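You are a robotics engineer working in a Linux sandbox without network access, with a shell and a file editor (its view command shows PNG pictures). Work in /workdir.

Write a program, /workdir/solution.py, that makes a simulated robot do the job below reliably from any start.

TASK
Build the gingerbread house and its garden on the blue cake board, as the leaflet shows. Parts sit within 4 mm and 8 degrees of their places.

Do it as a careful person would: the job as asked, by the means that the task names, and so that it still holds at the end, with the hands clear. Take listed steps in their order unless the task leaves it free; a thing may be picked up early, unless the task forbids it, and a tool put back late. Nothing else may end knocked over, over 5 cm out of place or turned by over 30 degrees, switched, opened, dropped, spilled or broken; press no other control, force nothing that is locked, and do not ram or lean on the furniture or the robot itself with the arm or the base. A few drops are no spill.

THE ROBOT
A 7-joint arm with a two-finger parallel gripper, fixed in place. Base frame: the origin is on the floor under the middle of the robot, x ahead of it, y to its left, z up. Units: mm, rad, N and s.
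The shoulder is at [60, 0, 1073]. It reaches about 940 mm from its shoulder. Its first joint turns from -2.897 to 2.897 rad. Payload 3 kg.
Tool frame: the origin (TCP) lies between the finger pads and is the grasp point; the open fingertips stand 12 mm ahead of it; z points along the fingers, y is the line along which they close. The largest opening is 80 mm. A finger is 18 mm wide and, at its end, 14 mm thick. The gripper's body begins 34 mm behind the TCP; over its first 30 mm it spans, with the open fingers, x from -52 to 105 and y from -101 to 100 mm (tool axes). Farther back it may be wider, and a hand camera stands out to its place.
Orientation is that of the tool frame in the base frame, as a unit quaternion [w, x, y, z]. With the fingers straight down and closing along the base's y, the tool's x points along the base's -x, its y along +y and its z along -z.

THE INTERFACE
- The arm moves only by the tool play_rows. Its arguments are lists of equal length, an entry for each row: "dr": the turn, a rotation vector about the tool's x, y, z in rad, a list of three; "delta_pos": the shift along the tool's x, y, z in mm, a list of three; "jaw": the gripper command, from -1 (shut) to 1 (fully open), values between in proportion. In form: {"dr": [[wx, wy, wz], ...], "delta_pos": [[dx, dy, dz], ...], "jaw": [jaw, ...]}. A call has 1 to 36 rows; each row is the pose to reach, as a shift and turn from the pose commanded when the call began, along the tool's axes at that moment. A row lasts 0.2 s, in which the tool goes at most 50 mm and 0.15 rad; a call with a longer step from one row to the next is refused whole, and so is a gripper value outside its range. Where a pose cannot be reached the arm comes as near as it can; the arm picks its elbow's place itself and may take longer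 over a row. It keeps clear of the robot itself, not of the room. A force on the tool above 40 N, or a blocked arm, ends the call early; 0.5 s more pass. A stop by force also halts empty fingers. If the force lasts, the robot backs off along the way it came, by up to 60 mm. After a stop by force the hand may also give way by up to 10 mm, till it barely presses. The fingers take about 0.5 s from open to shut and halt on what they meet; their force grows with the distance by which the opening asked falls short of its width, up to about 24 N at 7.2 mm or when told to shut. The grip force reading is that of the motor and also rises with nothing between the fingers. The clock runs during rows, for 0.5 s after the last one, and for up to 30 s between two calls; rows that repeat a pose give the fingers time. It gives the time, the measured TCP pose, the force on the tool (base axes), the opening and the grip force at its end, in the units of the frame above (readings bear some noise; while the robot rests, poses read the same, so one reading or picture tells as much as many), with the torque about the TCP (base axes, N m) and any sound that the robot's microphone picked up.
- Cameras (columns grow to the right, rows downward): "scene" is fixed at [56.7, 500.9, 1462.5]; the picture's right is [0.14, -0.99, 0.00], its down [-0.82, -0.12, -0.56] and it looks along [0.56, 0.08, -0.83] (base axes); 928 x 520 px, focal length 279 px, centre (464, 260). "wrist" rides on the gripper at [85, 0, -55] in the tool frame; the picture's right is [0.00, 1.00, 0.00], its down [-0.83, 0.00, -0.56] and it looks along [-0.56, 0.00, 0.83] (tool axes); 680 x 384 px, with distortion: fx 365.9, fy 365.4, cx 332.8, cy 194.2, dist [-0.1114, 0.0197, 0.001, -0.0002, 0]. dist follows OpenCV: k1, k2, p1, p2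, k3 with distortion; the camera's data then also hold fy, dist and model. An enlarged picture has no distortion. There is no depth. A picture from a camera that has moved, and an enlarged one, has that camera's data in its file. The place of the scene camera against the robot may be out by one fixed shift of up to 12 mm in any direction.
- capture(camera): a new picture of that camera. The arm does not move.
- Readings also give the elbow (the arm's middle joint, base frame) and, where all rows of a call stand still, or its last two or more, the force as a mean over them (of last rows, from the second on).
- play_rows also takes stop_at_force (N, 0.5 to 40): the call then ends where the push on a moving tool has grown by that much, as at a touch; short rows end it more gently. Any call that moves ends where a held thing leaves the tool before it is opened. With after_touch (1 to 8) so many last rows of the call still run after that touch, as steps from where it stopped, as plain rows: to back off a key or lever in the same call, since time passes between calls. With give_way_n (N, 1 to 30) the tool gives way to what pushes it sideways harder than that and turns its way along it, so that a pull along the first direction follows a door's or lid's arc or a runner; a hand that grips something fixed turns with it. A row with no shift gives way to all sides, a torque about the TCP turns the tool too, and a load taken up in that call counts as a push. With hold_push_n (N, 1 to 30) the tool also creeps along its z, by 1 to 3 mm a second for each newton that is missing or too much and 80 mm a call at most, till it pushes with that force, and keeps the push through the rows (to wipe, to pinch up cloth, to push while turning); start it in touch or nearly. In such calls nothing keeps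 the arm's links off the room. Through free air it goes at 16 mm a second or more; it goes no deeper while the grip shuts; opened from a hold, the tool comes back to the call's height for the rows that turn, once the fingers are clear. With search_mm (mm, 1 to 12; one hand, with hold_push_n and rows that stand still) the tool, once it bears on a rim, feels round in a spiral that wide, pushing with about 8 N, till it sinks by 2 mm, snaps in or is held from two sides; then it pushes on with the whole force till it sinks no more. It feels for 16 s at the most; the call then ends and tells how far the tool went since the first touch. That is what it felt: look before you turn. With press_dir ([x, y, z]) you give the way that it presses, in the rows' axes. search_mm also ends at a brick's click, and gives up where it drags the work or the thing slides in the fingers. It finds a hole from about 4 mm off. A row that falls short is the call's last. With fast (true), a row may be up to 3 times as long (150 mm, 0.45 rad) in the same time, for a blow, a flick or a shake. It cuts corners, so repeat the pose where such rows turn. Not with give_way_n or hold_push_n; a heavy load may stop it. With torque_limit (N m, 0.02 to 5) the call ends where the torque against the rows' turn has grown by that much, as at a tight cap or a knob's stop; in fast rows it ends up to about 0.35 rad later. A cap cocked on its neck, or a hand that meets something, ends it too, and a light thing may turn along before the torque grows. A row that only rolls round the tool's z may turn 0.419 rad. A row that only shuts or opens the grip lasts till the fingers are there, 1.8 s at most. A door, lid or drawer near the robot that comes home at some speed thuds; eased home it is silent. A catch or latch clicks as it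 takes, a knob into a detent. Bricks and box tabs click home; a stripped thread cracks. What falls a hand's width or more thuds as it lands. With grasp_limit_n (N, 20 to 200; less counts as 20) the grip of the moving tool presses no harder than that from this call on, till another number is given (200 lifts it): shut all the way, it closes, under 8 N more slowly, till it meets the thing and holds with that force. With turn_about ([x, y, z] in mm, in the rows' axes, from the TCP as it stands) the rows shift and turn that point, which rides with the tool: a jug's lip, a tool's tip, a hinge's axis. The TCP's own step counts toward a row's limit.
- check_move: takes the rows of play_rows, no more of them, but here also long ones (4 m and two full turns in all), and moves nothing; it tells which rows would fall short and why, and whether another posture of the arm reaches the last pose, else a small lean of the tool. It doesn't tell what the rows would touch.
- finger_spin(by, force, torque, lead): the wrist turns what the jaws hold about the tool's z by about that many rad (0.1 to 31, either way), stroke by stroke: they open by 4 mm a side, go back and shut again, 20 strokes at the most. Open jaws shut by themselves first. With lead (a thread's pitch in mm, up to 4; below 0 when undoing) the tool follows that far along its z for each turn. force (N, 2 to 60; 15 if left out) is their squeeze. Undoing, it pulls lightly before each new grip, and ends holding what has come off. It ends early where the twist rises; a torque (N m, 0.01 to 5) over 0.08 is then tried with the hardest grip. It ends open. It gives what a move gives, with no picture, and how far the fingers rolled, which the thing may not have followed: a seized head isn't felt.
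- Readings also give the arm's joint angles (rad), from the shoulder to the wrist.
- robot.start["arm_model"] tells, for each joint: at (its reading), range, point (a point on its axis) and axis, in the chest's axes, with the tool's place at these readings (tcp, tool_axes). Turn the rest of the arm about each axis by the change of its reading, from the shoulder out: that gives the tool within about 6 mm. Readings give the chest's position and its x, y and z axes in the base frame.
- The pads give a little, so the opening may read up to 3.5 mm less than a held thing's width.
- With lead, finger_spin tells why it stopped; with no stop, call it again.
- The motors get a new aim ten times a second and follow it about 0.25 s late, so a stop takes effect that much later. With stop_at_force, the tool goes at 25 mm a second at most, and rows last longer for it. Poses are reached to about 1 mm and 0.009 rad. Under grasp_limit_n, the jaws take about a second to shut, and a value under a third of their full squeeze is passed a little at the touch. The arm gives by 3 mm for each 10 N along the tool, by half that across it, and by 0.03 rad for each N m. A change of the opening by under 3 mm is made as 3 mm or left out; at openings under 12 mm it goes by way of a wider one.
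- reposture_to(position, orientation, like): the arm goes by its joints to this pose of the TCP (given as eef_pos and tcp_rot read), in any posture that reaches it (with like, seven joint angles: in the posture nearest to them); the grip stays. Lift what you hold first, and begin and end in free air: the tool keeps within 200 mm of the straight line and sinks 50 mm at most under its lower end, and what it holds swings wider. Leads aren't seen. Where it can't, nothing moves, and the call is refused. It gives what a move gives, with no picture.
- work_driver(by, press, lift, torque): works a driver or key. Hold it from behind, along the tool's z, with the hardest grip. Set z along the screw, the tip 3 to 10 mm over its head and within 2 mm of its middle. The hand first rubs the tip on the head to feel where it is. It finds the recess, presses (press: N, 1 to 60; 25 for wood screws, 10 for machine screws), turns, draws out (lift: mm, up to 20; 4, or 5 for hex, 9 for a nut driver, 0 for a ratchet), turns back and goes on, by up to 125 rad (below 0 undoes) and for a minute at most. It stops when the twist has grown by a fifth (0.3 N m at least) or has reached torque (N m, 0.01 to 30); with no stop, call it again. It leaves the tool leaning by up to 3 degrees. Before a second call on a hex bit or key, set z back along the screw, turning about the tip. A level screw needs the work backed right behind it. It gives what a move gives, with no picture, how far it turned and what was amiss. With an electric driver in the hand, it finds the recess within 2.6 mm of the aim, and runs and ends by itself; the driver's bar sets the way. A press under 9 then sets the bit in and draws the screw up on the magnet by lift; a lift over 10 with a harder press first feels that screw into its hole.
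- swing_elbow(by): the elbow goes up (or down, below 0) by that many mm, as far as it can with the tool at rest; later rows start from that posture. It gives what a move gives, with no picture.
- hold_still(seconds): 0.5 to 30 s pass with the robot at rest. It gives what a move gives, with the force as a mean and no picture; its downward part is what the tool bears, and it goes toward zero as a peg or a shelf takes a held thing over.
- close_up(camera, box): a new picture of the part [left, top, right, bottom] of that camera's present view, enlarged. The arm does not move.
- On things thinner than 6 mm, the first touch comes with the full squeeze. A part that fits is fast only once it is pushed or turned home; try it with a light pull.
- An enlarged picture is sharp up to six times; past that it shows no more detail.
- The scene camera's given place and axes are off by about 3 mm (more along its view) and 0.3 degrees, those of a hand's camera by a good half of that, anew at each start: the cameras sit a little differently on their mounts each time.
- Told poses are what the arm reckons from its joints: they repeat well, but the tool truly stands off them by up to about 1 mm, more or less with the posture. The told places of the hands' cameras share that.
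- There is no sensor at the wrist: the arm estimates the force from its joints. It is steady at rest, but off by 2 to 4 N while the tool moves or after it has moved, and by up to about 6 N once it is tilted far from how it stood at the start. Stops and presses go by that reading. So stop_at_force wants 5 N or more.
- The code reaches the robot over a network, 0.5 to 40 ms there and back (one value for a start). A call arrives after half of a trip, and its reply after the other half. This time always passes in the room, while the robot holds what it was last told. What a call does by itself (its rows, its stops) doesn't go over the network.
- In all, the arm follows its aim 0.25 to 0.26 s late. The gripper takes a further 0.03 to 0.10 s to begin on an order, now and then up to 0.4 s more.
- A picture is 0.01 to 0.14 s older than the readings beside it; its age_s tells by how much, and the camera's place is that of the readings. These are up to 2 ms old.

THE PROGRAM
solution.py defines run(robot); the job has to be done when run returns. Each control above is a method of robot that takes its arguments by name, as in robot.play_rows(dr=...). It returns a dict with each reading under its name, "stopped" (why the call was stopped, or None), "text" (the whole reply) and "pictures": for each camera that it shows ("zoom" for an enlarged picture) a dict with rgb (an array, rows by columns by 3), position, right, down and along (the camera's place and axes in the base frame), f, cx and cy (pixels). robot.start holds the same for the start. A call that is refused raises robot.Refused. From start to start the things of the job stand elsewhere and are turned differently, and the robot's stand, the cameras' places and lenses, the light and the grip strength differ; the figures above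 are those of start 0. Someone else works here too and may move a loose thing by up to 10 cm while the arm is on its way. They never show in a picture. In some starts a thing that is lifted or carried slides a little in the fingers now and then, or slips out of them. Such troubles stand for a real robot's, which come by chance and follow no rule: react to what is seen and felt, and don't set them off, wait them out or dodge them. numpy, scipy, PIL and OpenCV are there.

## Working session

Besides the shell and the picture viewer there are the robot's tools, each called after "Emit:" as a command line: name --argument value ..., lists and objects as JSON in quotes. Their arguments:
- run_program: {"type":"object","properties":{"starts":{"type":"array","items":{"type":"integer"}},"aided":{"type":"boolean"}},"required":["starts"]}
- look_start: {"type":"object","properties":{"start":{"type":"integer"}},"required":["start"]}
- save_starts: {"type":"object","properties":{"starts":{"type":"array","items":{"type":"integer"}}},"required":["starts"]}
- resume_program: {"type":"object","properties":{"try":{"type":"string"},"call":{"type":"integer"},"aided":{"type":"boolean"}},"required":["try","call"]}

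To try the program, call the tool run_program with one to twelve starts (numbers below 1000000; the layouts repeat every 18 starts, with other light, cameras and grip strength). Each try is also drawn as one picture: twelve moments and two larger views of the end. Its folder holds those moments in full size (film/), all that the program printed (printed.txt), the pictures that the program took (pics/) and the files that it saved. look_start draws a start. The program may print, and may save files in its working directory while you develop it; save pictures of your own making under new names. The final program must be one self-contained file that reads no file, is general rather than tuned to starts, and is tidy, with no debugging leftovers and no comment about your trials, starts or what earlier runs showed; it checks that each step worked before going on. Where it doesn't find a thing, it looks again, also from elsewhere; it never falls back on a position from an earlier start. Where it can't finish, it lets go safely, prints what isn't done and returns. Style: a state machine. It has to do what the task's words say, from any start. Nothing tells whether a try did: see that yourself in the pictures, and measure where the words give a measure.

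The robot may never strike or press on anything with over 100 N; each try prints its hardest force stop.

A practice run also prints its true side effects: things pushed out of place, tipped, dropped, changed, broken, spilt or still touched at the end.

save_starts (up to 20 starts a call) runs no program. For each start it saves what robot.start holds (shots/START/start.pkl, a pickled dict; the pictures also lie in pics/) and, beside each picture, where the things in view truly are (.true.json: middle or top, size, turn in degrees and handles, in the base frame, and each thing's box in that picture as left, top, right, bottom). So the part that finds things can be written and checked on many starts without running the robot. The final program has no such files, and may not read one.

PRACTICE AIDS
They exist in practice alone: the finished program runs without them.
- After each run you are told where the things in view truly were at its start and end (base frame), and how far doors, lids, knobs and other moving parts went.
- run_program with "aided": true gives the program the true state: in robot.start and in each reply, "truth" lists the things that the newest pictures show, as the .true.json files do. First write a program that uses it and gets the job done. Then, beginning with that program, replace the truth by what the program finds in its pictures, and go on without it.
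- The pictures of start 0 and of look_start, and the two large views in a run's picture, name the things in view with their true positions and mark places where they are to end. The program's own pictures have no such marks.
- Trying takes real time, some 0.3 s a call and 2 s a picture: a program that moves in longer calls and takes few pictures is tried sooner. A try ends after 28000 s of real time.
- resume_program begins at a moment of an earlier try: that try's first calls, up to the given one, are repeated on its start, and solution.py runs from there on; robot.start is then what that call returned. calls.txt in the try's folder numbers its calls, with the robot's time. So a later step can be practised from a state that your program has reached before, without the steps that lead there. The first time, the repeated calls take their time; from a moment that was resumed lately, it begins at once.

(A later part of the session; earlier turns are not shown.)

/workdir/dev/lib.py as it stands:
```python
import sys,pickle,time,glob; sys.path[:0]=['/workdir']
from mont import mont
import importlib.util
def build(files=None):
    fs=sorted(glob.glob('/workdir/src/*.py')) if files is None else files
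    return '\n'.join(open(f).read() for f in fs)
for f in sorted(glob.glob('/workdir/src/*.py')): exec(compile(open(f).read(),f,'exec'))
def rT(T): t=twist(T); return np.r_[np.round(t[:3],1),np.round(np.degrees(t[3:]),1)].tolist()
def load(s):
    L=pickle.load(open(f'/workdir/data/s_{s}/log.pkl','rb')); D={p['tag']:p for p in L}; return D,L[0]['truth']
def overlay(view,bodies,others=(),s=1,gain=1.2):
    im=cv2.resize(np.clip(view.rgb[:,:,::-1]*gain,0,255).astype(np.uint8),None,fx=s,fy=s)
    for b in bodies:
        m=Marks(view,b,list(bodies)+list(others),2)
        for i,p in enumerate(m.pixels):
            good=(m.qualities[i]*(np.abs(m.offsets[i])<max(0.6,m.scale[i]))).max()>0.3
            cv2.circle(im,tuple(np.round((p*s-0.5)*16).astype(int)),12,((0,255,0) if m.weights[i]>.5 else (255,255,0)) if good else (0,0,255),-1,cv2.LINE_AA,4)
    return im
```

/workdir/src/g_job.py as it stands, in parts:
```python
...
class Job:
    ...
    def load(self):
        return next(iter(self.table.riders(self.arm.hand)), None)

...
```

View /workdir/m.png

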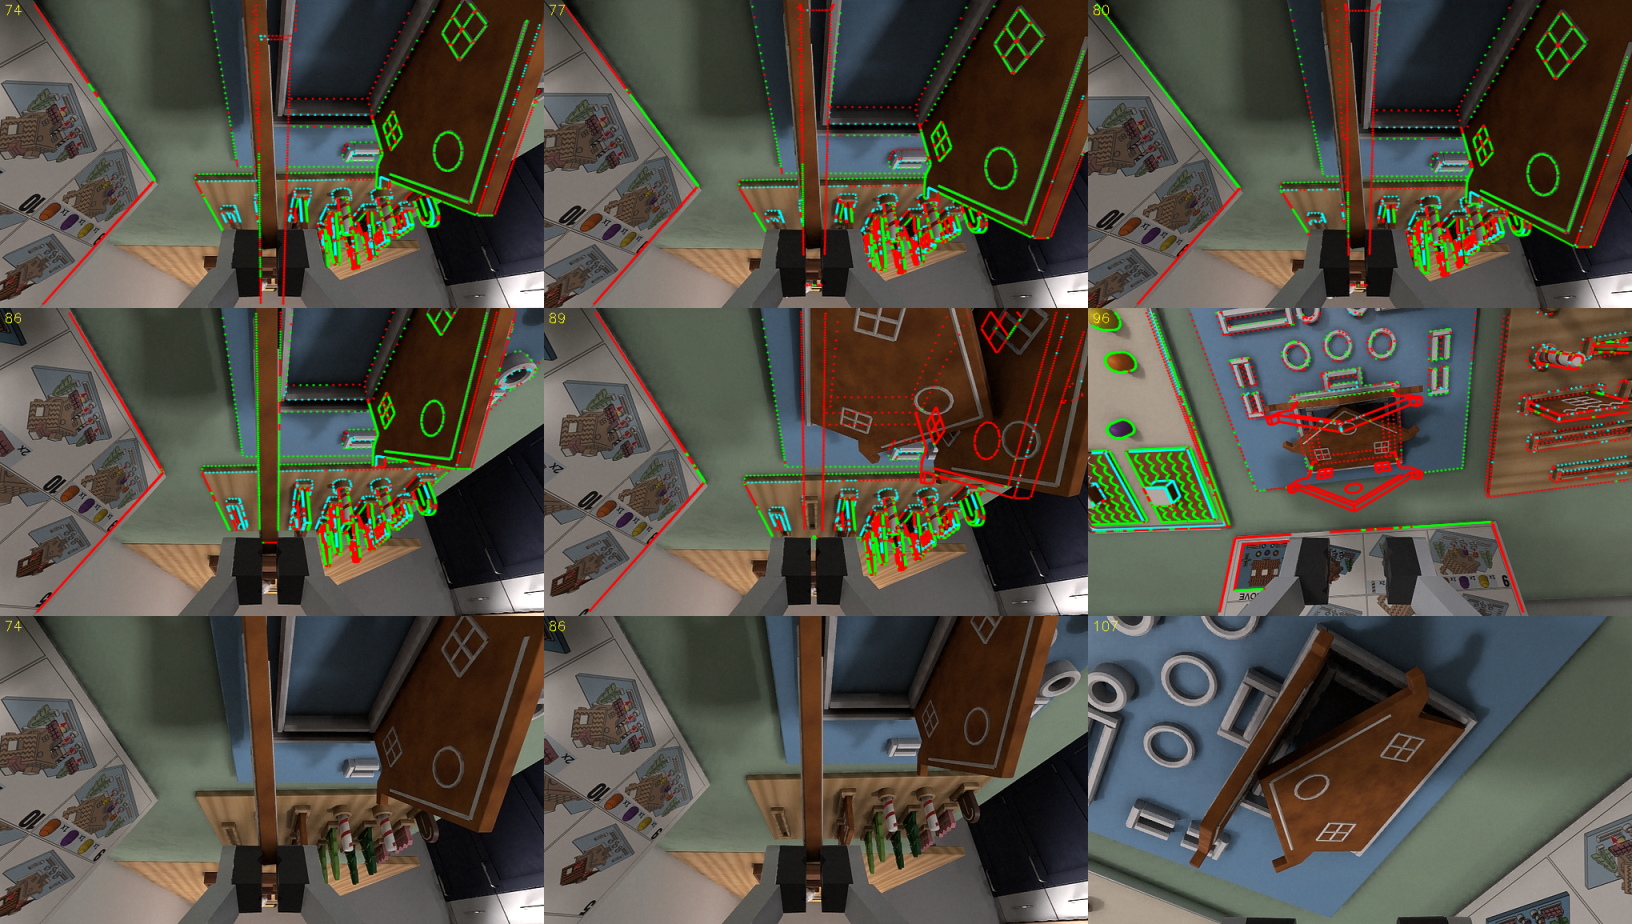

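```bash
cd /workdir; cat > dev/z1.py <<'E'
import pickle,sys,numpy as np
np.set_printoptions(precision=1,suppress=True,linewidth=200)
L=pickle.load(open(f'/workdir/runs/{sys.argv[1]}/log.pkl','rb'))
a,b=int(sys.argv[2]),int(sys.argv[3]); key=sys.argv[4]
for e in L:
    if e[0]=='call' and a<=e[1]<=b and e[2]!='check_move':
        r=e[4]
        tr=[t for t in (r.get('truth') or []) if key in t['name']]
        print(e[1],e[2][:5],'t%.1f'%r.get('time_s',0),r.get('eef_pos'),r.get('width'),r.get('grasp_force'),r.get('force'),r.get('torque'),(r.get('stopped') or '')[:60],[(t['name'][-8:],t['centre'],t['yaw'],t['tilt']) for t in tr] if e[2]=='close_up' else '')
E
./py z1.py 047_start245 60 92 gable; ./py z1.py 047_start239 700 722 fence
```

```text
61 play_ t133.2 [386.0, 723.0, 908.3] 20.7 0.0 [-0.1, -1.0, 1.4] [0.07, -0.13, -0.22]  
62 close t0.0 None None None None None  [('ad gable', [540.0, 400.0, 806.0], -42.0, 0), ('ad gable', [384.0, 725.0, 802.0], -40.0, 0)]
63 close t0.0 None None None None None  [('ad gable', [540.0, 400.0, 806.0], -42.0, 0), ('ad gable', [384.0, 725.0, 802.0], -40.0, 0)]
64 play_ t134.7 [386.2, 723.2, 878.8] 20.7 0.1 [-1.1, -1.0, 1.9] [0.18, -0.13, -0.2]  
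65 close t0.0 None None None None None  [('ad gable', [540.0, 400.0, 806.0], -42.0, 0), ('ad gable', [384.0, 725.0, 802.0], -40.0, 0)]
66 play_ t138.1 [387.0, 723.6, 837.5] 20.7 0.1 [-0.6, -0.1, 2.6] [-0.03, -0.04, -0.09]  
67 play_ t139.0 [385.7, 723.4, 837.6] 20.7 0.1 [-0.1, 0.0, 2.1] [-0.02, 0.05, -0.02]  
68 play_ t140.3 [385.8, 723.4, 837.1] 9.4 0.2 [-0.2, 0.3, 1.5] [-0.05, 0.11, -0.04]  
69 play_ t142.2 [385.9, 723.5, 837.5] 6.1 13.2 [-0.2, 0.4, 1.6] [-0.08, 0.06, -0.04]  
70 play_ t143.9 [385.9, 723.5, 853.3] 6.1 13.0 [-1.0, 1.3, -0.2] [-0.11, 0.1, -0.06]  
71 play_ t145.4 [386.1, 723.5, 877.8] 5.5 11.2 [-1.0, -0.7, -0.3] [0.18, 0.03, -0.2]  
73 play_ t149.4 [597.7, 462.9, 877.6] 5.5 11.0 [-0.8, 0.7, 0.1] [0.17, -0.06, -0.03]  
74 close t0.0 None None None None None  [('ad gable', [540.0, 400.0, 806.0], -42.0, 0), ('ad gable', [598.0, 469.0, 819.0], -41.0, 6)]
75 play_ t152.0 [598.6, 463.5, 865.8] 5.7 11.9 [-0.6, -0.1, 0.5] [0.0, -0.02, -0.1] stopped in row 6: the force on the tool changed by as much a 
76 play_ t152.7 [597.9, 462.9, 868.7] 5.7 11.5 [-0.4, 0.3, -0.7] [0.23, -0.07, -0.01]  
77 close t0.0 None None None None None  [('ad gable', [540.0, 400.0, 806.0], -42.0, 0), ('ad gable', [599.0, 468.0, 810.0], -42.0, 6)]
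78 play_ t154.3 [596.6, 460.2, 868.4] 5.8 12.5 [-0.5, 1.1, 0.3] [0.2, -0.07, -0.07]  
79 play_ t156.2 [595.9, 461.4, 865.3] 5.8 13.2 [0.0, 0.5, 1.2] [0.29, -0.01, -0.11] stopped in row 7: the force on the tool changed by as much a 
80 close t0.0 None None None None None  [('ad gable', [540.0, 400.0, 806.0], -42.0, 0), ('ad gable', [599.0, 468.0, 806.0], -42.0, 8)]
81 play_ t158.2 [596.3, 459.7, 881.3] 5.5 11.1 [-0.9, -0.7, -1.5] [0.14, 0.11, -0.15]  
82 play_ t159.4 [600.0, 464.0, 881.2] 5.5 11.4 [-0.8, -0.5, -0.1] [0.13, 0.02, -0.08]  
83 play_ t161.1 [599.5, 464.1, 878.4] 5.5 11.5 [-1.1, -0.4, 1.1] [0.27, -0.02, -0.03] stopped in row 6: the force on the tool changed by as much a 
84 play_ t162.0 [600.4, 463.8, 883.0] 5.5 11.1 [-0.9, -0.2, -1.2] [0.32, 0.0, -0.01]  
85 play_ t163.5 [600.1, 463.7, 903.0] 5.5 10.9 [-0.7, -0.6, -2.4] [0.25, 0.12, -0.04]  
86 close t0.0 None None None None None  [('ad gable', [540.0, 400.0, 806.0], -42.0, 0), ('ad gable', [600.0, 466.0, 843.0], -42.0, 2)]
87 play_ t165.8 [599.9, 463.6, 885.7] 1.9 0.1 [-0.2, -0.4, 1.4] [0.05, 0.14, -0.12] stopped in row 5: the held thing left the tool; the commande 
88 play_ t166.5 [599.6, 463.7, 888.4] 1.9 0.1 [-0.7, -0.7, -0.2] [0.13, 0.1, -0.06]  
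89 close t0.0 None None None None None  [('ad gable', [532.0, 392.0, 806.0], -42.0, 13), ('ad gable', [566.0, 430.0, 788.0], -42.0, 63)]
90 play_ t168.1 [597.2, 460.6, 888.1] 1.9 0.1 [0.4, 0.0, -0.3] [0.11, 0.29, -0.14]  
91 play_ t171.0 [597.0, 460.4, 870.5] 1.9 0.0 [-0.3, -1.1, 0.8] [0.16, -0.12, -0.24]  
92 play_ t172.3 [597.0, 460.3, 870.6] 21.0 0.1 [-0.2, -1.1, 0.8] [0.16, -0.11, -0.23]  
700 close t0.0 None None None None None  [('ce wafer', [109.0, 499.0, 767.0], -45.0, 0), ('ce wafer', [173.0, 435.0, 767.0], -45.0, 0)]
701 close t0.0 None None None None None  [('ce wafer', [109.0, 499.0, 767.0], -45.0, 0), ('ce wafer', [173.0, 435.0, 767.0], -45.0, 0)]
702 play_ t1128.2 [107.8, 498.5, 808.2] 74.4 0.0 [-0.1, 2.9, -0.8] [-0.32, -0.12, -0.09]  
703 close t0.0 None None None None None  [('ce wafer', [109.0, 499.0, 767.0], -45.0, 0), ('ce wafer', [173.0, 435.0, 767.0], -45.0, 0)]
704 close t0.0 None None None None None  [('ce wafer', [109.0, 499.0, 767.0], -45.0, 0), ('ce wafer', [173.0, 435.0, 767.0], -45.0, 0)]
705 play_ t1129.3 [107.9, 498.6, 808.5] 74.4 0.0 [-0.1, 2.9, -1.0] [-0.3, -0.14, -0.1]  
706 play_ t1130.2 [107.9, 498.6, 808.5] 74.4 0.0 [-0.1, 2.9, -1.1] [-0.31, -0.12, -0.11]  
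707 play_ t1131.2 [108.5, 499.0, 808.3] 74.4 0.1 [0.2, 2.3, -0.7] [-0.31, -0.04, -0.1]  
708 play_ t1133.7 [108.2, 499.3, 781.1] 74.4 0.0 [-0.5, 3.0, 1.1] [-0.27, -0.07, -0.06]  
709 play_ t1135.1 [108.3, 499.3, 781.1] 62.4 0.1 [-0.4, 3.0, 1.0] [-0.28, -0.06, -0.05]  
710 play_ t1136.2 [108.3, 499.3, 781.1] 60.0 1.5 [-0.6, 3.0, 1.0] [-0.26, -0.08, -0.04]  
711 play_ t1138.0 [108.5, 499.7, 797.2] 60.0 2.0 [0.2, 0.8, -2.9] [-0.13, 0.05, -0.1]  
712 play_ t1139.5 [108.5, 499.1, 822.4] 60.0 2.4 [-0.5, 1.3, -2.0] [-0.14, -0.08, -0.13]  
714 play_ t1143.9 [386.7, 318.2, 820.1] 60.0 2.0 [0.4, 2.1, 1.1] [-0.33, -0.05, 0.03]  
715 close t0.0 None None None None None  [('ce wafer', [387.0, 318.0, 806.0], -39.0, 0), ('ce wafer', [173.0, 435.0, 767.0], -45.0, 0)]
716 close t0.0 None None None None None  [('ce wafer', [387.0, 318.0, 806.0], -39.0, 0), ('ce wafer', [173.0, 435.0, 767.0], -45.0, 0)]
717 play_ t1148.1 [387.0, 318.5, 797.1] 60.0 1.5 [0.1, 1.7, 0.8] [-0.24, -0.04, -0.03]  
718 close t0.0 None None None None None  [('ce wafer', [387.0, 318.0, 783.0], -39.0, 0), ('ce wafer', [173.0, 435.0, 767.0], -45.0, 0)]
719 close t0.0 None None None None None  [('ce wafer', [387.0, 318.0, 783.0], -39.0, 0), ('ce wafer', [173.0, 435.0, 767.0], -45.0, 0)]
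720 play_ t1152.4 [386.8, 318.7, 785.3] 59.4 0.0 [-0.9, 1.1, 1.1] [-0.08, -0.24, -0.09]  
721 play_ t1153.7 [386.7, 318.8, 785.3] 74.4 0.1 [-0.7, 1.2, 1.1] [-0.09, -0.24, -0.09]  
722 play_ t1156.3 [386.0, 318.5, 835.3] 74.4 0.1 [0.5, 2.2, -0.4] [-0.28, -0.04, -0.12]  
```

```bash
cd /workdir; cat dev/fen.py | head -40; for d in runs/02[0-4]_*; do echo "== $d: $(head -c 500 $d/printed.txt | tr '\n' '|')"; done | cut -c1-420 | head -40; grep -l crash runs/*/trace.txt | head -40
```

```text
import pickle,glob,sys
for d in sorted(glob.glob(f'/workdir/runs/{sys.argv[1]}_*')):
    L=pickle.load(open(d+'/log.pkl','rb')); J=[e for e in L if e[0]=='call' and e[2]=='play_rows']
    out=[];last=80;t=0;on=False;done=False
    for e in J:
        j=(e[3]['jaw'][-1]+1)*40; r=e[4]
        if j>70: on=True
        if on and not done and (abs(j-last)>0.01 or r.get('heard')):
            out.append('%.1f=%.1f'%(j,r['width'])+('/%.0f(%.1f)'%(r['grasp_force'],r['time_s']-t) if j<61 else '')+(' %s#%d'%(r['heard'],e[1]) if r.get('heard') else ''))
            done=bool(r.get('heard')) or j<30
        if j<70 and last>70 and j<30: on=False
        if j<30 and len(out)<3: out=[];done=False;on=False
        last=j;t=r['time_s']
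    print(d[-7:],' '.join(out))
== runs/020_start1: Not done: orange gumdrop, yellow gumdrop, fence, fence, candy stick, candy stick|real 949 s, sim 738 s, calls 498|
== runs/020_start2: Not done: gable, gable, wall, wall, door, roof, roof, chimney, dark tree, dark tree, pale tree, pale tree, orange gumdrop, purple gumdrop, yellow gumdrop, fence, fence, candy stick, candy stick|real 111 s, sim 77 s, calls 35|
== runs/020_start3: Not done: orange gumdrop, yellow gumdrop, fence, fence, candy stick, candy stick|real 950 s, sim 737 s, calls 500|
== runs/020_start5: Not done: door, roof, roof, chimney, dark tree, dark tree, pale tree, pale tree, orange gumdrop, purple gumdrop, yellow gumdrop, fence, fence, candy stick, candy stick|real 376 s, sim 272 s, calls 190|
== runs/021_start1: Not done: roof, chimney, dark tree, dark tree, pale tree, pale tree, orange gumdrop, purple gumdrop, yellow gumdrop, fence, fence, candy stick, candy stick|real 813 s, sim 714 s, calls 436|
== runs/021_start2: Not done: fence, fence, candy stick, candy stick|real 1262 s, sim 1009 s, calls 635|
== runs/021_start3: Not done: fence, fence, candy stick, candy stick|real 1220 s, sim 999 s, calls 630|
== runs/021_start5: Not done: purple gumdrop, fence, fence, candy stick, candy stick|real 1416 s, sim 1158 s, calls 675|
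== runs/021_start7: Not done: fence, fence, candy stick, candy stick|real 1327 s, sim 1057 s, calls 635|
== runs/022_start1: real 1209 s, sim 1106 s, calls 955|
== runs/022_start2: real 1318 s, sim 1189 s, calls 986|
== runs/022_start3: real 1140 s, sim 975 s, calls 812|
== runs/022_start5: real 1443 s, sim 1295 s, calls 1102|
== runs/023_start1: real 1131 s, sim 930 s, calls 763|
== runs/023_start2: real 1167 s, sim 888 s, calls 744|
== runs/023_start3: real 1127 s, sim 882 s, calls 741|
== runs/023_start5: real 1107 s, sim 921 s, calls 760|
== runs/024_start1: real 381 s, sim 327 s, calls 281|
== runs/024_start2: real 342 s, sim 268 s, calls 233|
== runs/024_start3: real 311 s, sim 248 s, calls 220|
== runs/024_start5: real 409 s, sim 316 s, calls 274|
== runs/024_start7: real 355 s, sim 293 s, calls 256|
== runs/024_start9: real 356 s, sim 267 s, calls 236|
runs/028_start10/trace.txt
runs/028_start11/trace.txt
runs/028_start13/trace.txt
runs/028_start16/trace.txt
runs/028_start17/trace.txt
runs/028_start6/trace.txt
runs/030_start10/trace.txt
runs/030_start16/trace.txt
runs/037_start122/trace.txt
runs/039_start144/trace.txt
runs/039_start145/trace.txt
runs/044_start232/trace.txt
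runs/047_start239/trace.txt
```

```bash
cd /workdir; for f in $(grep -l crash runs/*/trace.txt); do echo "== $f"; awk '/^APPROACH/{a=$0} {l[NR]=$0} /crash/{print a; print l[NR-2]; print l[NR-1]; print $0}' $f | cut -c1-170; done | head -90; ./py fen.py 022; ./py fen.py 023; ./py fen.py 024
```

```text
== runs/028_start10/trace.txt
APPROACH @586 t858 real1351 fence grip [0.0 0.0 30.0|0.0 0.0 90.0] open 74/74 drop 1.0 try 1
   #602 play n10 d[0.1, 0.0, 27.8] f[-0.1, 1.1, 1.0] w73.6 g0 
   #603 play n3 d[0.0, 0.0, 0.0] f[0.0, 1.1, 1.0] w62.7 g0 
   #604 play n3 d[0.0, 0.0, 0.0] f[0.0, 1.1, 1.1] w59.8 g0 crash
== runs/028_start11/trace.txt
APPROACH @651 t965 real1562 fence grip [0.0 0.0 30.0|0.0 0.0 90.0] open 74/74 drop 1.0 try 1
   #666 play n10 d[0.0, -0.0, 27.8] f[0.6, 1.9, 1.5] w74.4 g0 
   #667 play n3 d[0.0, 0.0, 0.0] f[0.6, 1.8, 1.5] w63.6 g0 
   #668 play n3 d[0.0, 0.0, 0.0] f[0.6, 1.7, 1.5] w60.0 g0 crash
== runs/028_start13/trace.txt
APPROACH @563 t883 real1406 fence grip [0.0 0.0 30.0|0.0 0.0 90.0] open 74/74 drop 1.0 try 1
   #577 play n10 d[-0.0, -0.0, 27.8] f[-0.1, -0.5, 0.9] w73.7 g0 
   #578 play n3 d[0.0, 0.0, 0.0] f[-0.1, -0.2, 0.5] w62.7 g0 
   #579 play n3 d[0.0, 0.0, 0.0] f[-0.2, -0.5, 0.7] w60.0 g0 crash
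== runs/028_start16/trace.txt
APPROACH @594 t889 real1412 fence grip [0.0 0.0 30.0|0.0 0.0 90.0] open 74/74 drop 1.0 try 1
   #610 play n10 d[0.2, -0.1, 27.8] f[0.5, -0.2, 0.3] w73.5 g0 
   #611 play n3 d[0.0, 0.0, 0.0] f[0.5, -0.2, 0.2] w62.6 g0 
   #612 play n3 d[0.0, 0.0, 0.0] f[0.5, -0.2, 0.3] w58.9 g0 stopped in row 3: the held thing left the tool; the commanded pose is now the measured onecrash
== runs/028_start17/trace.txt
APPROACH @550 t866 real1355 fence grip [0.0 0.0 30.0|0.0 0.0 90.0] open 74/74 drop 1.0 try 1
   #566 play n10 d[0.1, -0.0, 27.8] f[-1.3, -0.8, -1.3] w73.6 g0 
   #567 play n3 d[0.0, 0.0, 0.0] f[-1.7, -0.5, -2.1] w62.7 g0 
   #568 play n3 d[0.0, 0.0, 0.0] f[-1.7, -0.5, -2.2] w60.1 g0 crash
== runs/028_start6/trace.txt
APPROACH @705 t1003 real1561 fence grip [0.0 0.0 30.0|0.0 0.0 90.0] open 74/74 drop 1.0 try 1
   #720 play n10 d[0.1, 0.1, 27.8] f[0.0, 0.2, -0.2] w73.9 g0 
   #721 play n3 d[0.0, 0.0, 0.0] f[-0.1, 0.1, -0.2] w62.7 g0 
   #722 play n3 d[0.0, 0.0, 0.0] f[0.0, 0.2, -0.3] w58.9 g0 stopped in row 3: the held thing left the tool; the commanded pose is now the measured onecrash
== runs/030_start10/trace.txt

   #317 play n12 d[-0.4, 0.0, 35.0] f[-1.0, -0.5, 1.6] w74.6 g0 
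   #318 play n1 d[0.0, 0.0, 0.0] f[-1.8, -0.4, 1.6] w62.4 g0 
   #319 play n3 d[0.0, 0.0, 0.0] f[-2.1, -0.3, 1.7] w58.9 g0 crash
== runs/030_start16/trace.txt

   #717 play n12 d[-0.7, -0.1, 35.0] f[1.4, 0.9, -1.4] w73.8 g0 
   #718 play n1 d[0.0, 0.0, 0.0] f[1.4, 0.9, -1.5] w61.7 g0 
   #719 play n3 d[0.0, 0.0, 0.0] f[1.4, 0.8, -1.5] w58.9 g0 crash
== runs/037_start122/trace.txt
APPROACH @1154 t1928 real2125 fence grip [0.0 0.0 30.0|0.0 0.0 90.0] open 74/74 try 2
  fit board [1193] 0.79 [-0.7 -0.0 0.5|-0.0 0.0 -0.0] err[-1.1, -1.0, 1.1] -0 t0
INSERT @1194 t1980 real2161 
   #1195 play n6 d[-0.1, 0.1, 22.4] f[-0.9, 2.9, -1.8] w59.2 g0 stopped in row 6: the force on the tool changed by as much as was asked; the commanded poscrash
== runs/039_start144/trace.txt
APPROACH @870 t1781 real3630 chimney grip [-0.6 0.0 34.9|-18.8 0.0 179.0] open 40/40 try 1
   #879 play n12 d[-7.0, 0.0, 32.6] f[-3.0, 2.4, -1.9] w39.4 g0 
   #880 play n3 d[0.0, 0.0, 0.0] f[-3.0, 2.4, -1.7] w29.2 g0 
   #881 play n3 d[0.0, 0.0, 0.0] f[-3.1, 2.3, -1.8] w24.2 g0 crash
== runs/039_start145/trace.txt
APPROACH @1792 t3535 real7693 dark tree grip [0.0 -0.6 53.9|9.4 9.4 -89.6] open 48/48 try 2
   #1982 play n2 d[-0.5, -0.4, 1.7] f[-2.3, -1.7, 11.5] w35.5 g16 
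   #1983 play n2 d[-0.1, -0.3, 1.1] f[-0.5, 0.1, 12.6] w35.8 g20 
   #1984 play n2 d[-0.1, -0.3, 0.9] f[-0.1, 1.7, -1.5] w31.0 g0 stopped in row 2: the held thing left the tool; the commanded pose is now the measured onecrash
APPROACH @2453 t4702 real10263 fence grip [0.0 0.0 30.0|0.0 0.0 90.0] open 74/74 try 1
   #2473 play n3 d[1.3, 0.2, 40.9] f[0.0, -0.3, -1.0] w74.6 g0 
  fit fence [2474, 2475] 0.62 [-0.1 0.1 0.1|0.0 -0.0 -0.0] err[-1.6, 0.3, 1.1] -0 t0
   #2476 play n10 d[-0.0, -0.0, 27.8] f[0.3, 0.5, -3.0] w74.6 g0 stopped in row 10: the force on the tool changed by as much as was asked; the commanded pocrash
== runs/044_start232/trace.txt
APPROACH @854 t1441 real3385 yellow gumdrop grip [-0.7 1.7 20.4|-21.8 -32.6 -65.0] open 34/34 try 3
   #863 play n2 d[9.3, 0.3, 16.1] f[-0.5, -7.2, 28.0] w33.6 g0 
   #864 play n2 d[2.6, 0.5, 4.6] f[-0.7, -9.1, 34.7] w33.6 g0 
   #865 play n2 d[2.4, 0.6, 3.8] f[0.8, -2.4, 2.6] w33.3 g0 stopped in row 2: the force on the tool passed its limit at 40 N (the readings are from afcrash
== runs/047_start239/trace.txt
APPROACH @687 t1094 real2491 fence grip [0.0 0.0 30.0|0.0 0.0 90.0] open 74/74 try 1
  held fence [718, 719] as 0.87 best 0.89   err[-0.9, 0.4, 2.6] -0 t0
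  fit board [718] 0.86 [0.1 -0.1 1.1|-0.0 -0.0 -0.0] err[-0.2, -0.5, 1.7] -1 t0
   #720 play n9 d[0.0, 0.0, 12.1] f[-0.9, 1.1, 1.1] w59.4 g0 crash
_start1 74.0=74.1 62.9=63.1 59.7=60.0/0(1.1) 63.0=63.1 59.7=60.0/0(1.1) 74.0=74.1 62.5=61.9 59.3=60.0/3(1.2) 63.0=63.1 59.7=60.0/0(1.2) 74.0=74.1 62.1=61.9 58.9=60.0/3(1.1) 63.0=63.1 59.7=60.0/0(1.1) 74.0=74.1 61.7=61.9 58.5=58.1/0(1.2) crash#55
_start2 
_start3 
_start5 74.0=74.0 62.9=63.1 59.7=60.1/0(1.1) 63.0=63.1 59.7=60.1/0(1.1) 74.0=74.0 62.5=62.0 59.3=60.1/4(1.2) 63.0=63.1 59.7=60.1/0(1.1) 74.0=74.0 62.1=62.0 58.9=60.1/5(1.1) 63.0=63.1 59.7=60.1/0(1.1) 74.0=74.0 61.7=62.0 58.5=58.0/0(1.1) crash#55
_start1 47.5=47.9/0(25.5) 31.0=33.1/9(1.4) 47.5=47.1/0(2.8) 31.0=33.1/7(1.5) 47.5=47.1/0(2.6) 21.0=21.3/0(2.7)
_start2 47.5=47.9/0(24.8) 31.0=33.3/8(1.4) 47.5=47.2/0(2.0) 31.0=33.3/8(1.6) 47.5=47.2/0(2.0) 21.0=21.1/0(2.5)
_start3 47.5=48.1/0(25.0) 31.0=33.1/9(1.3) 47.5=48.1/0(2.0) 31.0=33.1/9(1.3) 47.5=47.2/0(1.9) 21.0=21.1/0(2.3)
_start5 47.5=48.0/0(25.1) 31.0=32.9/8(1.3) 47.5=47.8/0(2.0) 31.0=33.1/10(1.3) 47.5=47.1/0(1.9) 21.0=21.1/0(2.2)
_start1 74.0=74.1 62.2=61.9 59.3=60.0/4(1.2) 74.0=74.1 62.2=61.9 59.3=60.0/4(1.1) 74.0=74.1 62.2=61.9 59.3=60.0/3(1.2) 74.0=74.1 62.2=61.9 59.3=60.0/4(1.1) 74.0=74.1 62.2=61.9 59.3=60.0/4(1.2) 74.0=74.1 62.2=61.9 59.3=60.0/4(1.1) 74.0=74.1 62.2=61.9 59.3=60.0/4(1.2) 74.0=74.1 62.2=61.9 59.3=60.0/4(1.1) 74.0=74.1 62.2=61.9 59.3=60.0/4(1.2) 74.0=74.1 62.2=61.9 59.3=60.0/4(1.1) 74.0=74.1 62.2=61.9 59.3=60.0/4(1.2) 74.0=74.1 62.2=61.9 59.3=60.0/4(1.1) 74.0=74.1 62.2=61.9 59.3=60.0/3(1.2) 74.0=74.1 62.2=61.9 59.3=60.0/4(1.1) 74.0=74.1 62.2=63.8 59.3=60.0/4(1.4) 74.0=74.1 62.2=61.9 59.3=60.0/4(1.1) 74.0=74.1 62.2=63.8 59.3=60.0/4(1.2) 74.0=74.1 62.2=61.9 59.3=60.0/4(1.2) 74.0=74.1 62.2=63.8 59.3=60.0/4(1.4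) 74.0=74.1 62.2=61.9 59.3=60.0/4(1.2) 74.0=74.1 62.2=63.8 59.3=60.0/4(1.6) 74.0=74.1 62.2=63.8 59.3=60.0/5(1.4) 74.0=74.1 62.2=61.9 59.3=60.0/3(1.1) 74.0=74.1 62.2=63.8 59.3=60.0/4(1.2) 74.0=74.1 59.3=60.0/4(1.4) 74.0=74.1 59.3=60.0/4(1.4) 74.0=74.1 59.3=60.0/4(1.4) 74.0=74.1 59.3=60.0/4(1.4) 74.0=74.1 59.3=60.0/4(1.4) 74.0=74.1 59.3=60.0/4(1.4) 74.0=74.1 59.3=60.0/4(1.4) 74.0=74.1 59.3=60.0/4(1.4) 74.0=74.1 59.3=60.0/4(1.8) 74.0=74.1 59.3=60.0/4(1.4) 74.0=74.1 21.0=21.3/0(2.2)
_start2 74.0=73.9 62.2=62.0 59.3=60.1/3(1.2) 74.0=73.9 62.2=62.0 59.3=60.1/2(1.2) 74.0=73.9 62.2=62.0 59.3=60.1/2(1.1) 74.0=73.9 62.2=62.0 59.3=60.1/2(1.1) 74.0=73.9 62.2=62.0 59.3=60.1/2(1.1) 74.0=73.9 62.2=62.0 59.3=60.1/2(1.1) 74.0=73.9 62.2=62.0 59.3=60.1/2(1.1) 74.0=73.9 62.2=62.0 59.3=60.1/2(1.2) 74.0=73.9 62.2=62.0 59.3=60.1/2(1.2) 74.0=73.9 62.2=62.0 59.3=60.1/2(1.2) 74.0=73.9 62.2=62.0 59.3=60.1/2(1.2) 74.0=73.9 62.2=62.0 59.3=60.1/3(1.1) 74.0=73.9 62.2=62.0 59.3=60.1/2(1.1) 74.0=73.9 62.2=62.0 59.3=60.1/2(1.1) 74.0=73.9 62.2=62.0 59.3=60.1/2(1.2) 74.0=73.9 62.2=62.0 59.3=60.1/1(1.2) 74.0=73.9 62.2=62.0 59.3=60.1/2(1.2) 74.0=73.9 62.2=62.0 59.3=59.1/0(1.2) crash#93
_start3 74.0=74.0 62.2=61.9 59.3=59.9/2(1.1) 74.0=74.0 62.2=61.9 59.3=59.9/2(1.1) 74.0=74.0 62.2=61.9 59.3=59.9/2(1.2) 74.0=74.0 62.2=61.9 59.3=59.9/3(1.1) 74.0=74.0 62.2=61.9 59.3=59.9/2(1.1) 74.0=74.0 62.2=61.9 59.3=59.9/2(1.1) 74.0=74.0 62.2=61.9 59.3=59.9/2(1.1) 74.0=74.0 62.2=61.9 59.3=59.9/3(1.1) 74.0=74.0 62.2=61.9 59.3=59.9/3(1.2) 74.0=74.0 62.2=61.9 59.3=59.9/2(1.1) 74.0=74.0 62.2=61.9 59.3=59.9/2(1.1) 74.0=74.0 62.2=61.9 59.3=59.9/2(1.2) 74.0=74.0 62.2=61.9 59.3=59.9/2(1.1) 74.0=74.0 62.2=61.9 59.3=59.9/2(1.1) 74.0=74.0 62.2=62.6 59.3=57.1/0(1.2) crash#89
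_start5 74.0=74.0 62.2=62.0 59.3=60.1/4(1.1) 74.0=74.0 62.2=62.0 59.3=60.1/4(1.1) 74.0=74.0 62.2=62.0 59.3=60.1/4(1.1) 74.0=74.0 62.2=62.0 59.3=60.1/5(1.1) 74.0=74.0 62.2=62.0 59.3=60.1/4(1.1) 74.0=74.0 62.2=62.0 59.3=60.1/5(1.1) 74.0=74.0 62.2=62.0 59.3=60.1/5(1.2) 74.0=74.0 62.2=62.0 59.3=60.1/4(1.1) 74.0=74.0 62.2=62.0 59.3=60.1/4(1.1) 74.0=74.0 62.2=62.0 59.3=60.1/4(1.1) 74.0=74.0 62.2=62.0 59.3=60.1/4(1.1) 74.0=74.0 62.2=62.0 59.3=60.1/5(1.1) 74.0=74.0 62.2=62.0 59.3=60.1/5(1.1) 74.0=74.0 62.2=62.0 59.3=60.1/4(1.1) 74.0=74.0 62.2=62.0 59.3=60.1/5(1.1) 74.0=74.0 62.2=62.0 59.3=60.1/5(1.1) 74.0=74.0 62.2=62.0 59.3=60.1/4(1.1) 74.0=74.0 62.2=61.9 59.3=60.1/5(1.1) 74.0=74.0 62.2=62.0 59.3=60.1/5(1.2) 74.0=74.0 62.2=61.9 59.3=60.1/5(1.1) 74.0=74.0 62.2=61.9 59.3=60.1/5(1.1) 74.0=74.0 62.2=62.0 59.3=60.1/4(1.1) 74.0=74.0 62.2=62.0 59.3=60.1/5(1.0) 74.0=74.0 62.2=62.3 59.3=60.1/3(1.1) 74.0=74.0 59.3=60.1/4(1.5) 74.0=74.0 59.3=60.1/5(1.3) 74.0=74.0 59.3=60.1/5(1.5) 74.0=74.0 59.3=60.1/5(1.3) 74.0=74.0 59.3=60.1/5(1.4) 74.0=74.0 59.3=60.1/4(1.3) 74.0=74.0 59.3=60.1/5(1.3) 74.0=74.0 59.3=60.1/5(1.1) 74.0=74.0 59.3=60.1/5(1.3) 74.0=74.0 59.3=60.1/4(1.3) 74.0=74.0 21.0=20.9/0(1.7)
_start7 74.0=74.0 62.2=62.0 59.3=60.1/4(1.1) 74.0=74.1 62.2=62.1 59.3=60.1/4(1.1) 74.0=74.1 62.2=62.1 59.3=60.1/3(1.2) 74.0=74.1 62.2=62.1 59.3=60.1/4(1.1) 74.0=74.1 62.2=62.1 59.3=60.1/4(1.1) 74.0=74.1 62.2=62.1 59.3=60.1/4(1.1) 74.0=74.1 62.2=62.1 59.3=60.1/3(1.2) 74.0=74.1 62.2=62.1 59.3=60.1/4(1.2) 74.0=74.1 62.2=62.1 59.3=60.1/4(1.1) 74.0=74.1 62.2=62.1 59.3=60.1/4(1.1) 74.0=74.1 62.2=62.1 59.3=60.1/4(1.1) 74.0=74.1 62.2=62.1 59.3=60.1/4(1.1) 74.0=74.1 62.2=62.1 59.3=60.1/4(1.2) 74.0=74.0 62.2=62.0 59.3=60.1/4(1.2) 74.0=74.0 62.2=62.0 59.3=60.1/4(1.1) 74.0=74.0 62.2=62.3 59.3=60.1/0(1.6) crash#87
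_start9 74.0=74.0 62.2=62.1 59.3=59.9/3(1.1) 74.0=74.0 62.2=62.1 59.3=59.9/3(1.1) 74.0=74.0 62.2=62.1 59.3=59.9/4(1.1) 74.0=74.0 62.2=62.1 59.3=59.9/4(1.1) 74.0=74.0 62.2=62.1 59.3=59.9/3(1.1) 74.0=74.0 62.2=62.1 59.3=59.9/3(1.1) 74.0=74.0 62.2=62.1 59.3=59.9/3(1.1) 74.0=74.0 62.2=62.1 59.3=59.9/3(1.1) 74.0=74.0 62.2=62.1 59.3=59.9/3(1.1) 74.0=74.0 62.2=62.1 59.3=59.9/4(1.1) 74.0=74.0 62.2=62.1 59.3=59.9/3(1.1) 74.0=74.0 62.2=62.1 59.3=59.9/3(1.1) 74.0=74.0 62.2=62.1 59.3=59.9/3(1.0) 74.0=74.0 62.2=62.1 59.3=59.9/3(1.1) 74.0=74.0 62.2=62.1 59.3=59.9/3(1.1) 74.0=74.0 62.2=62.4 59.3=59.9/0(1.6) crash#87
```

```bash
cd /workdir; ./py rep.py 047_start239 2 1.1 718 719 r719 r737 2>&1 | tail
```

```text
(no output)
```

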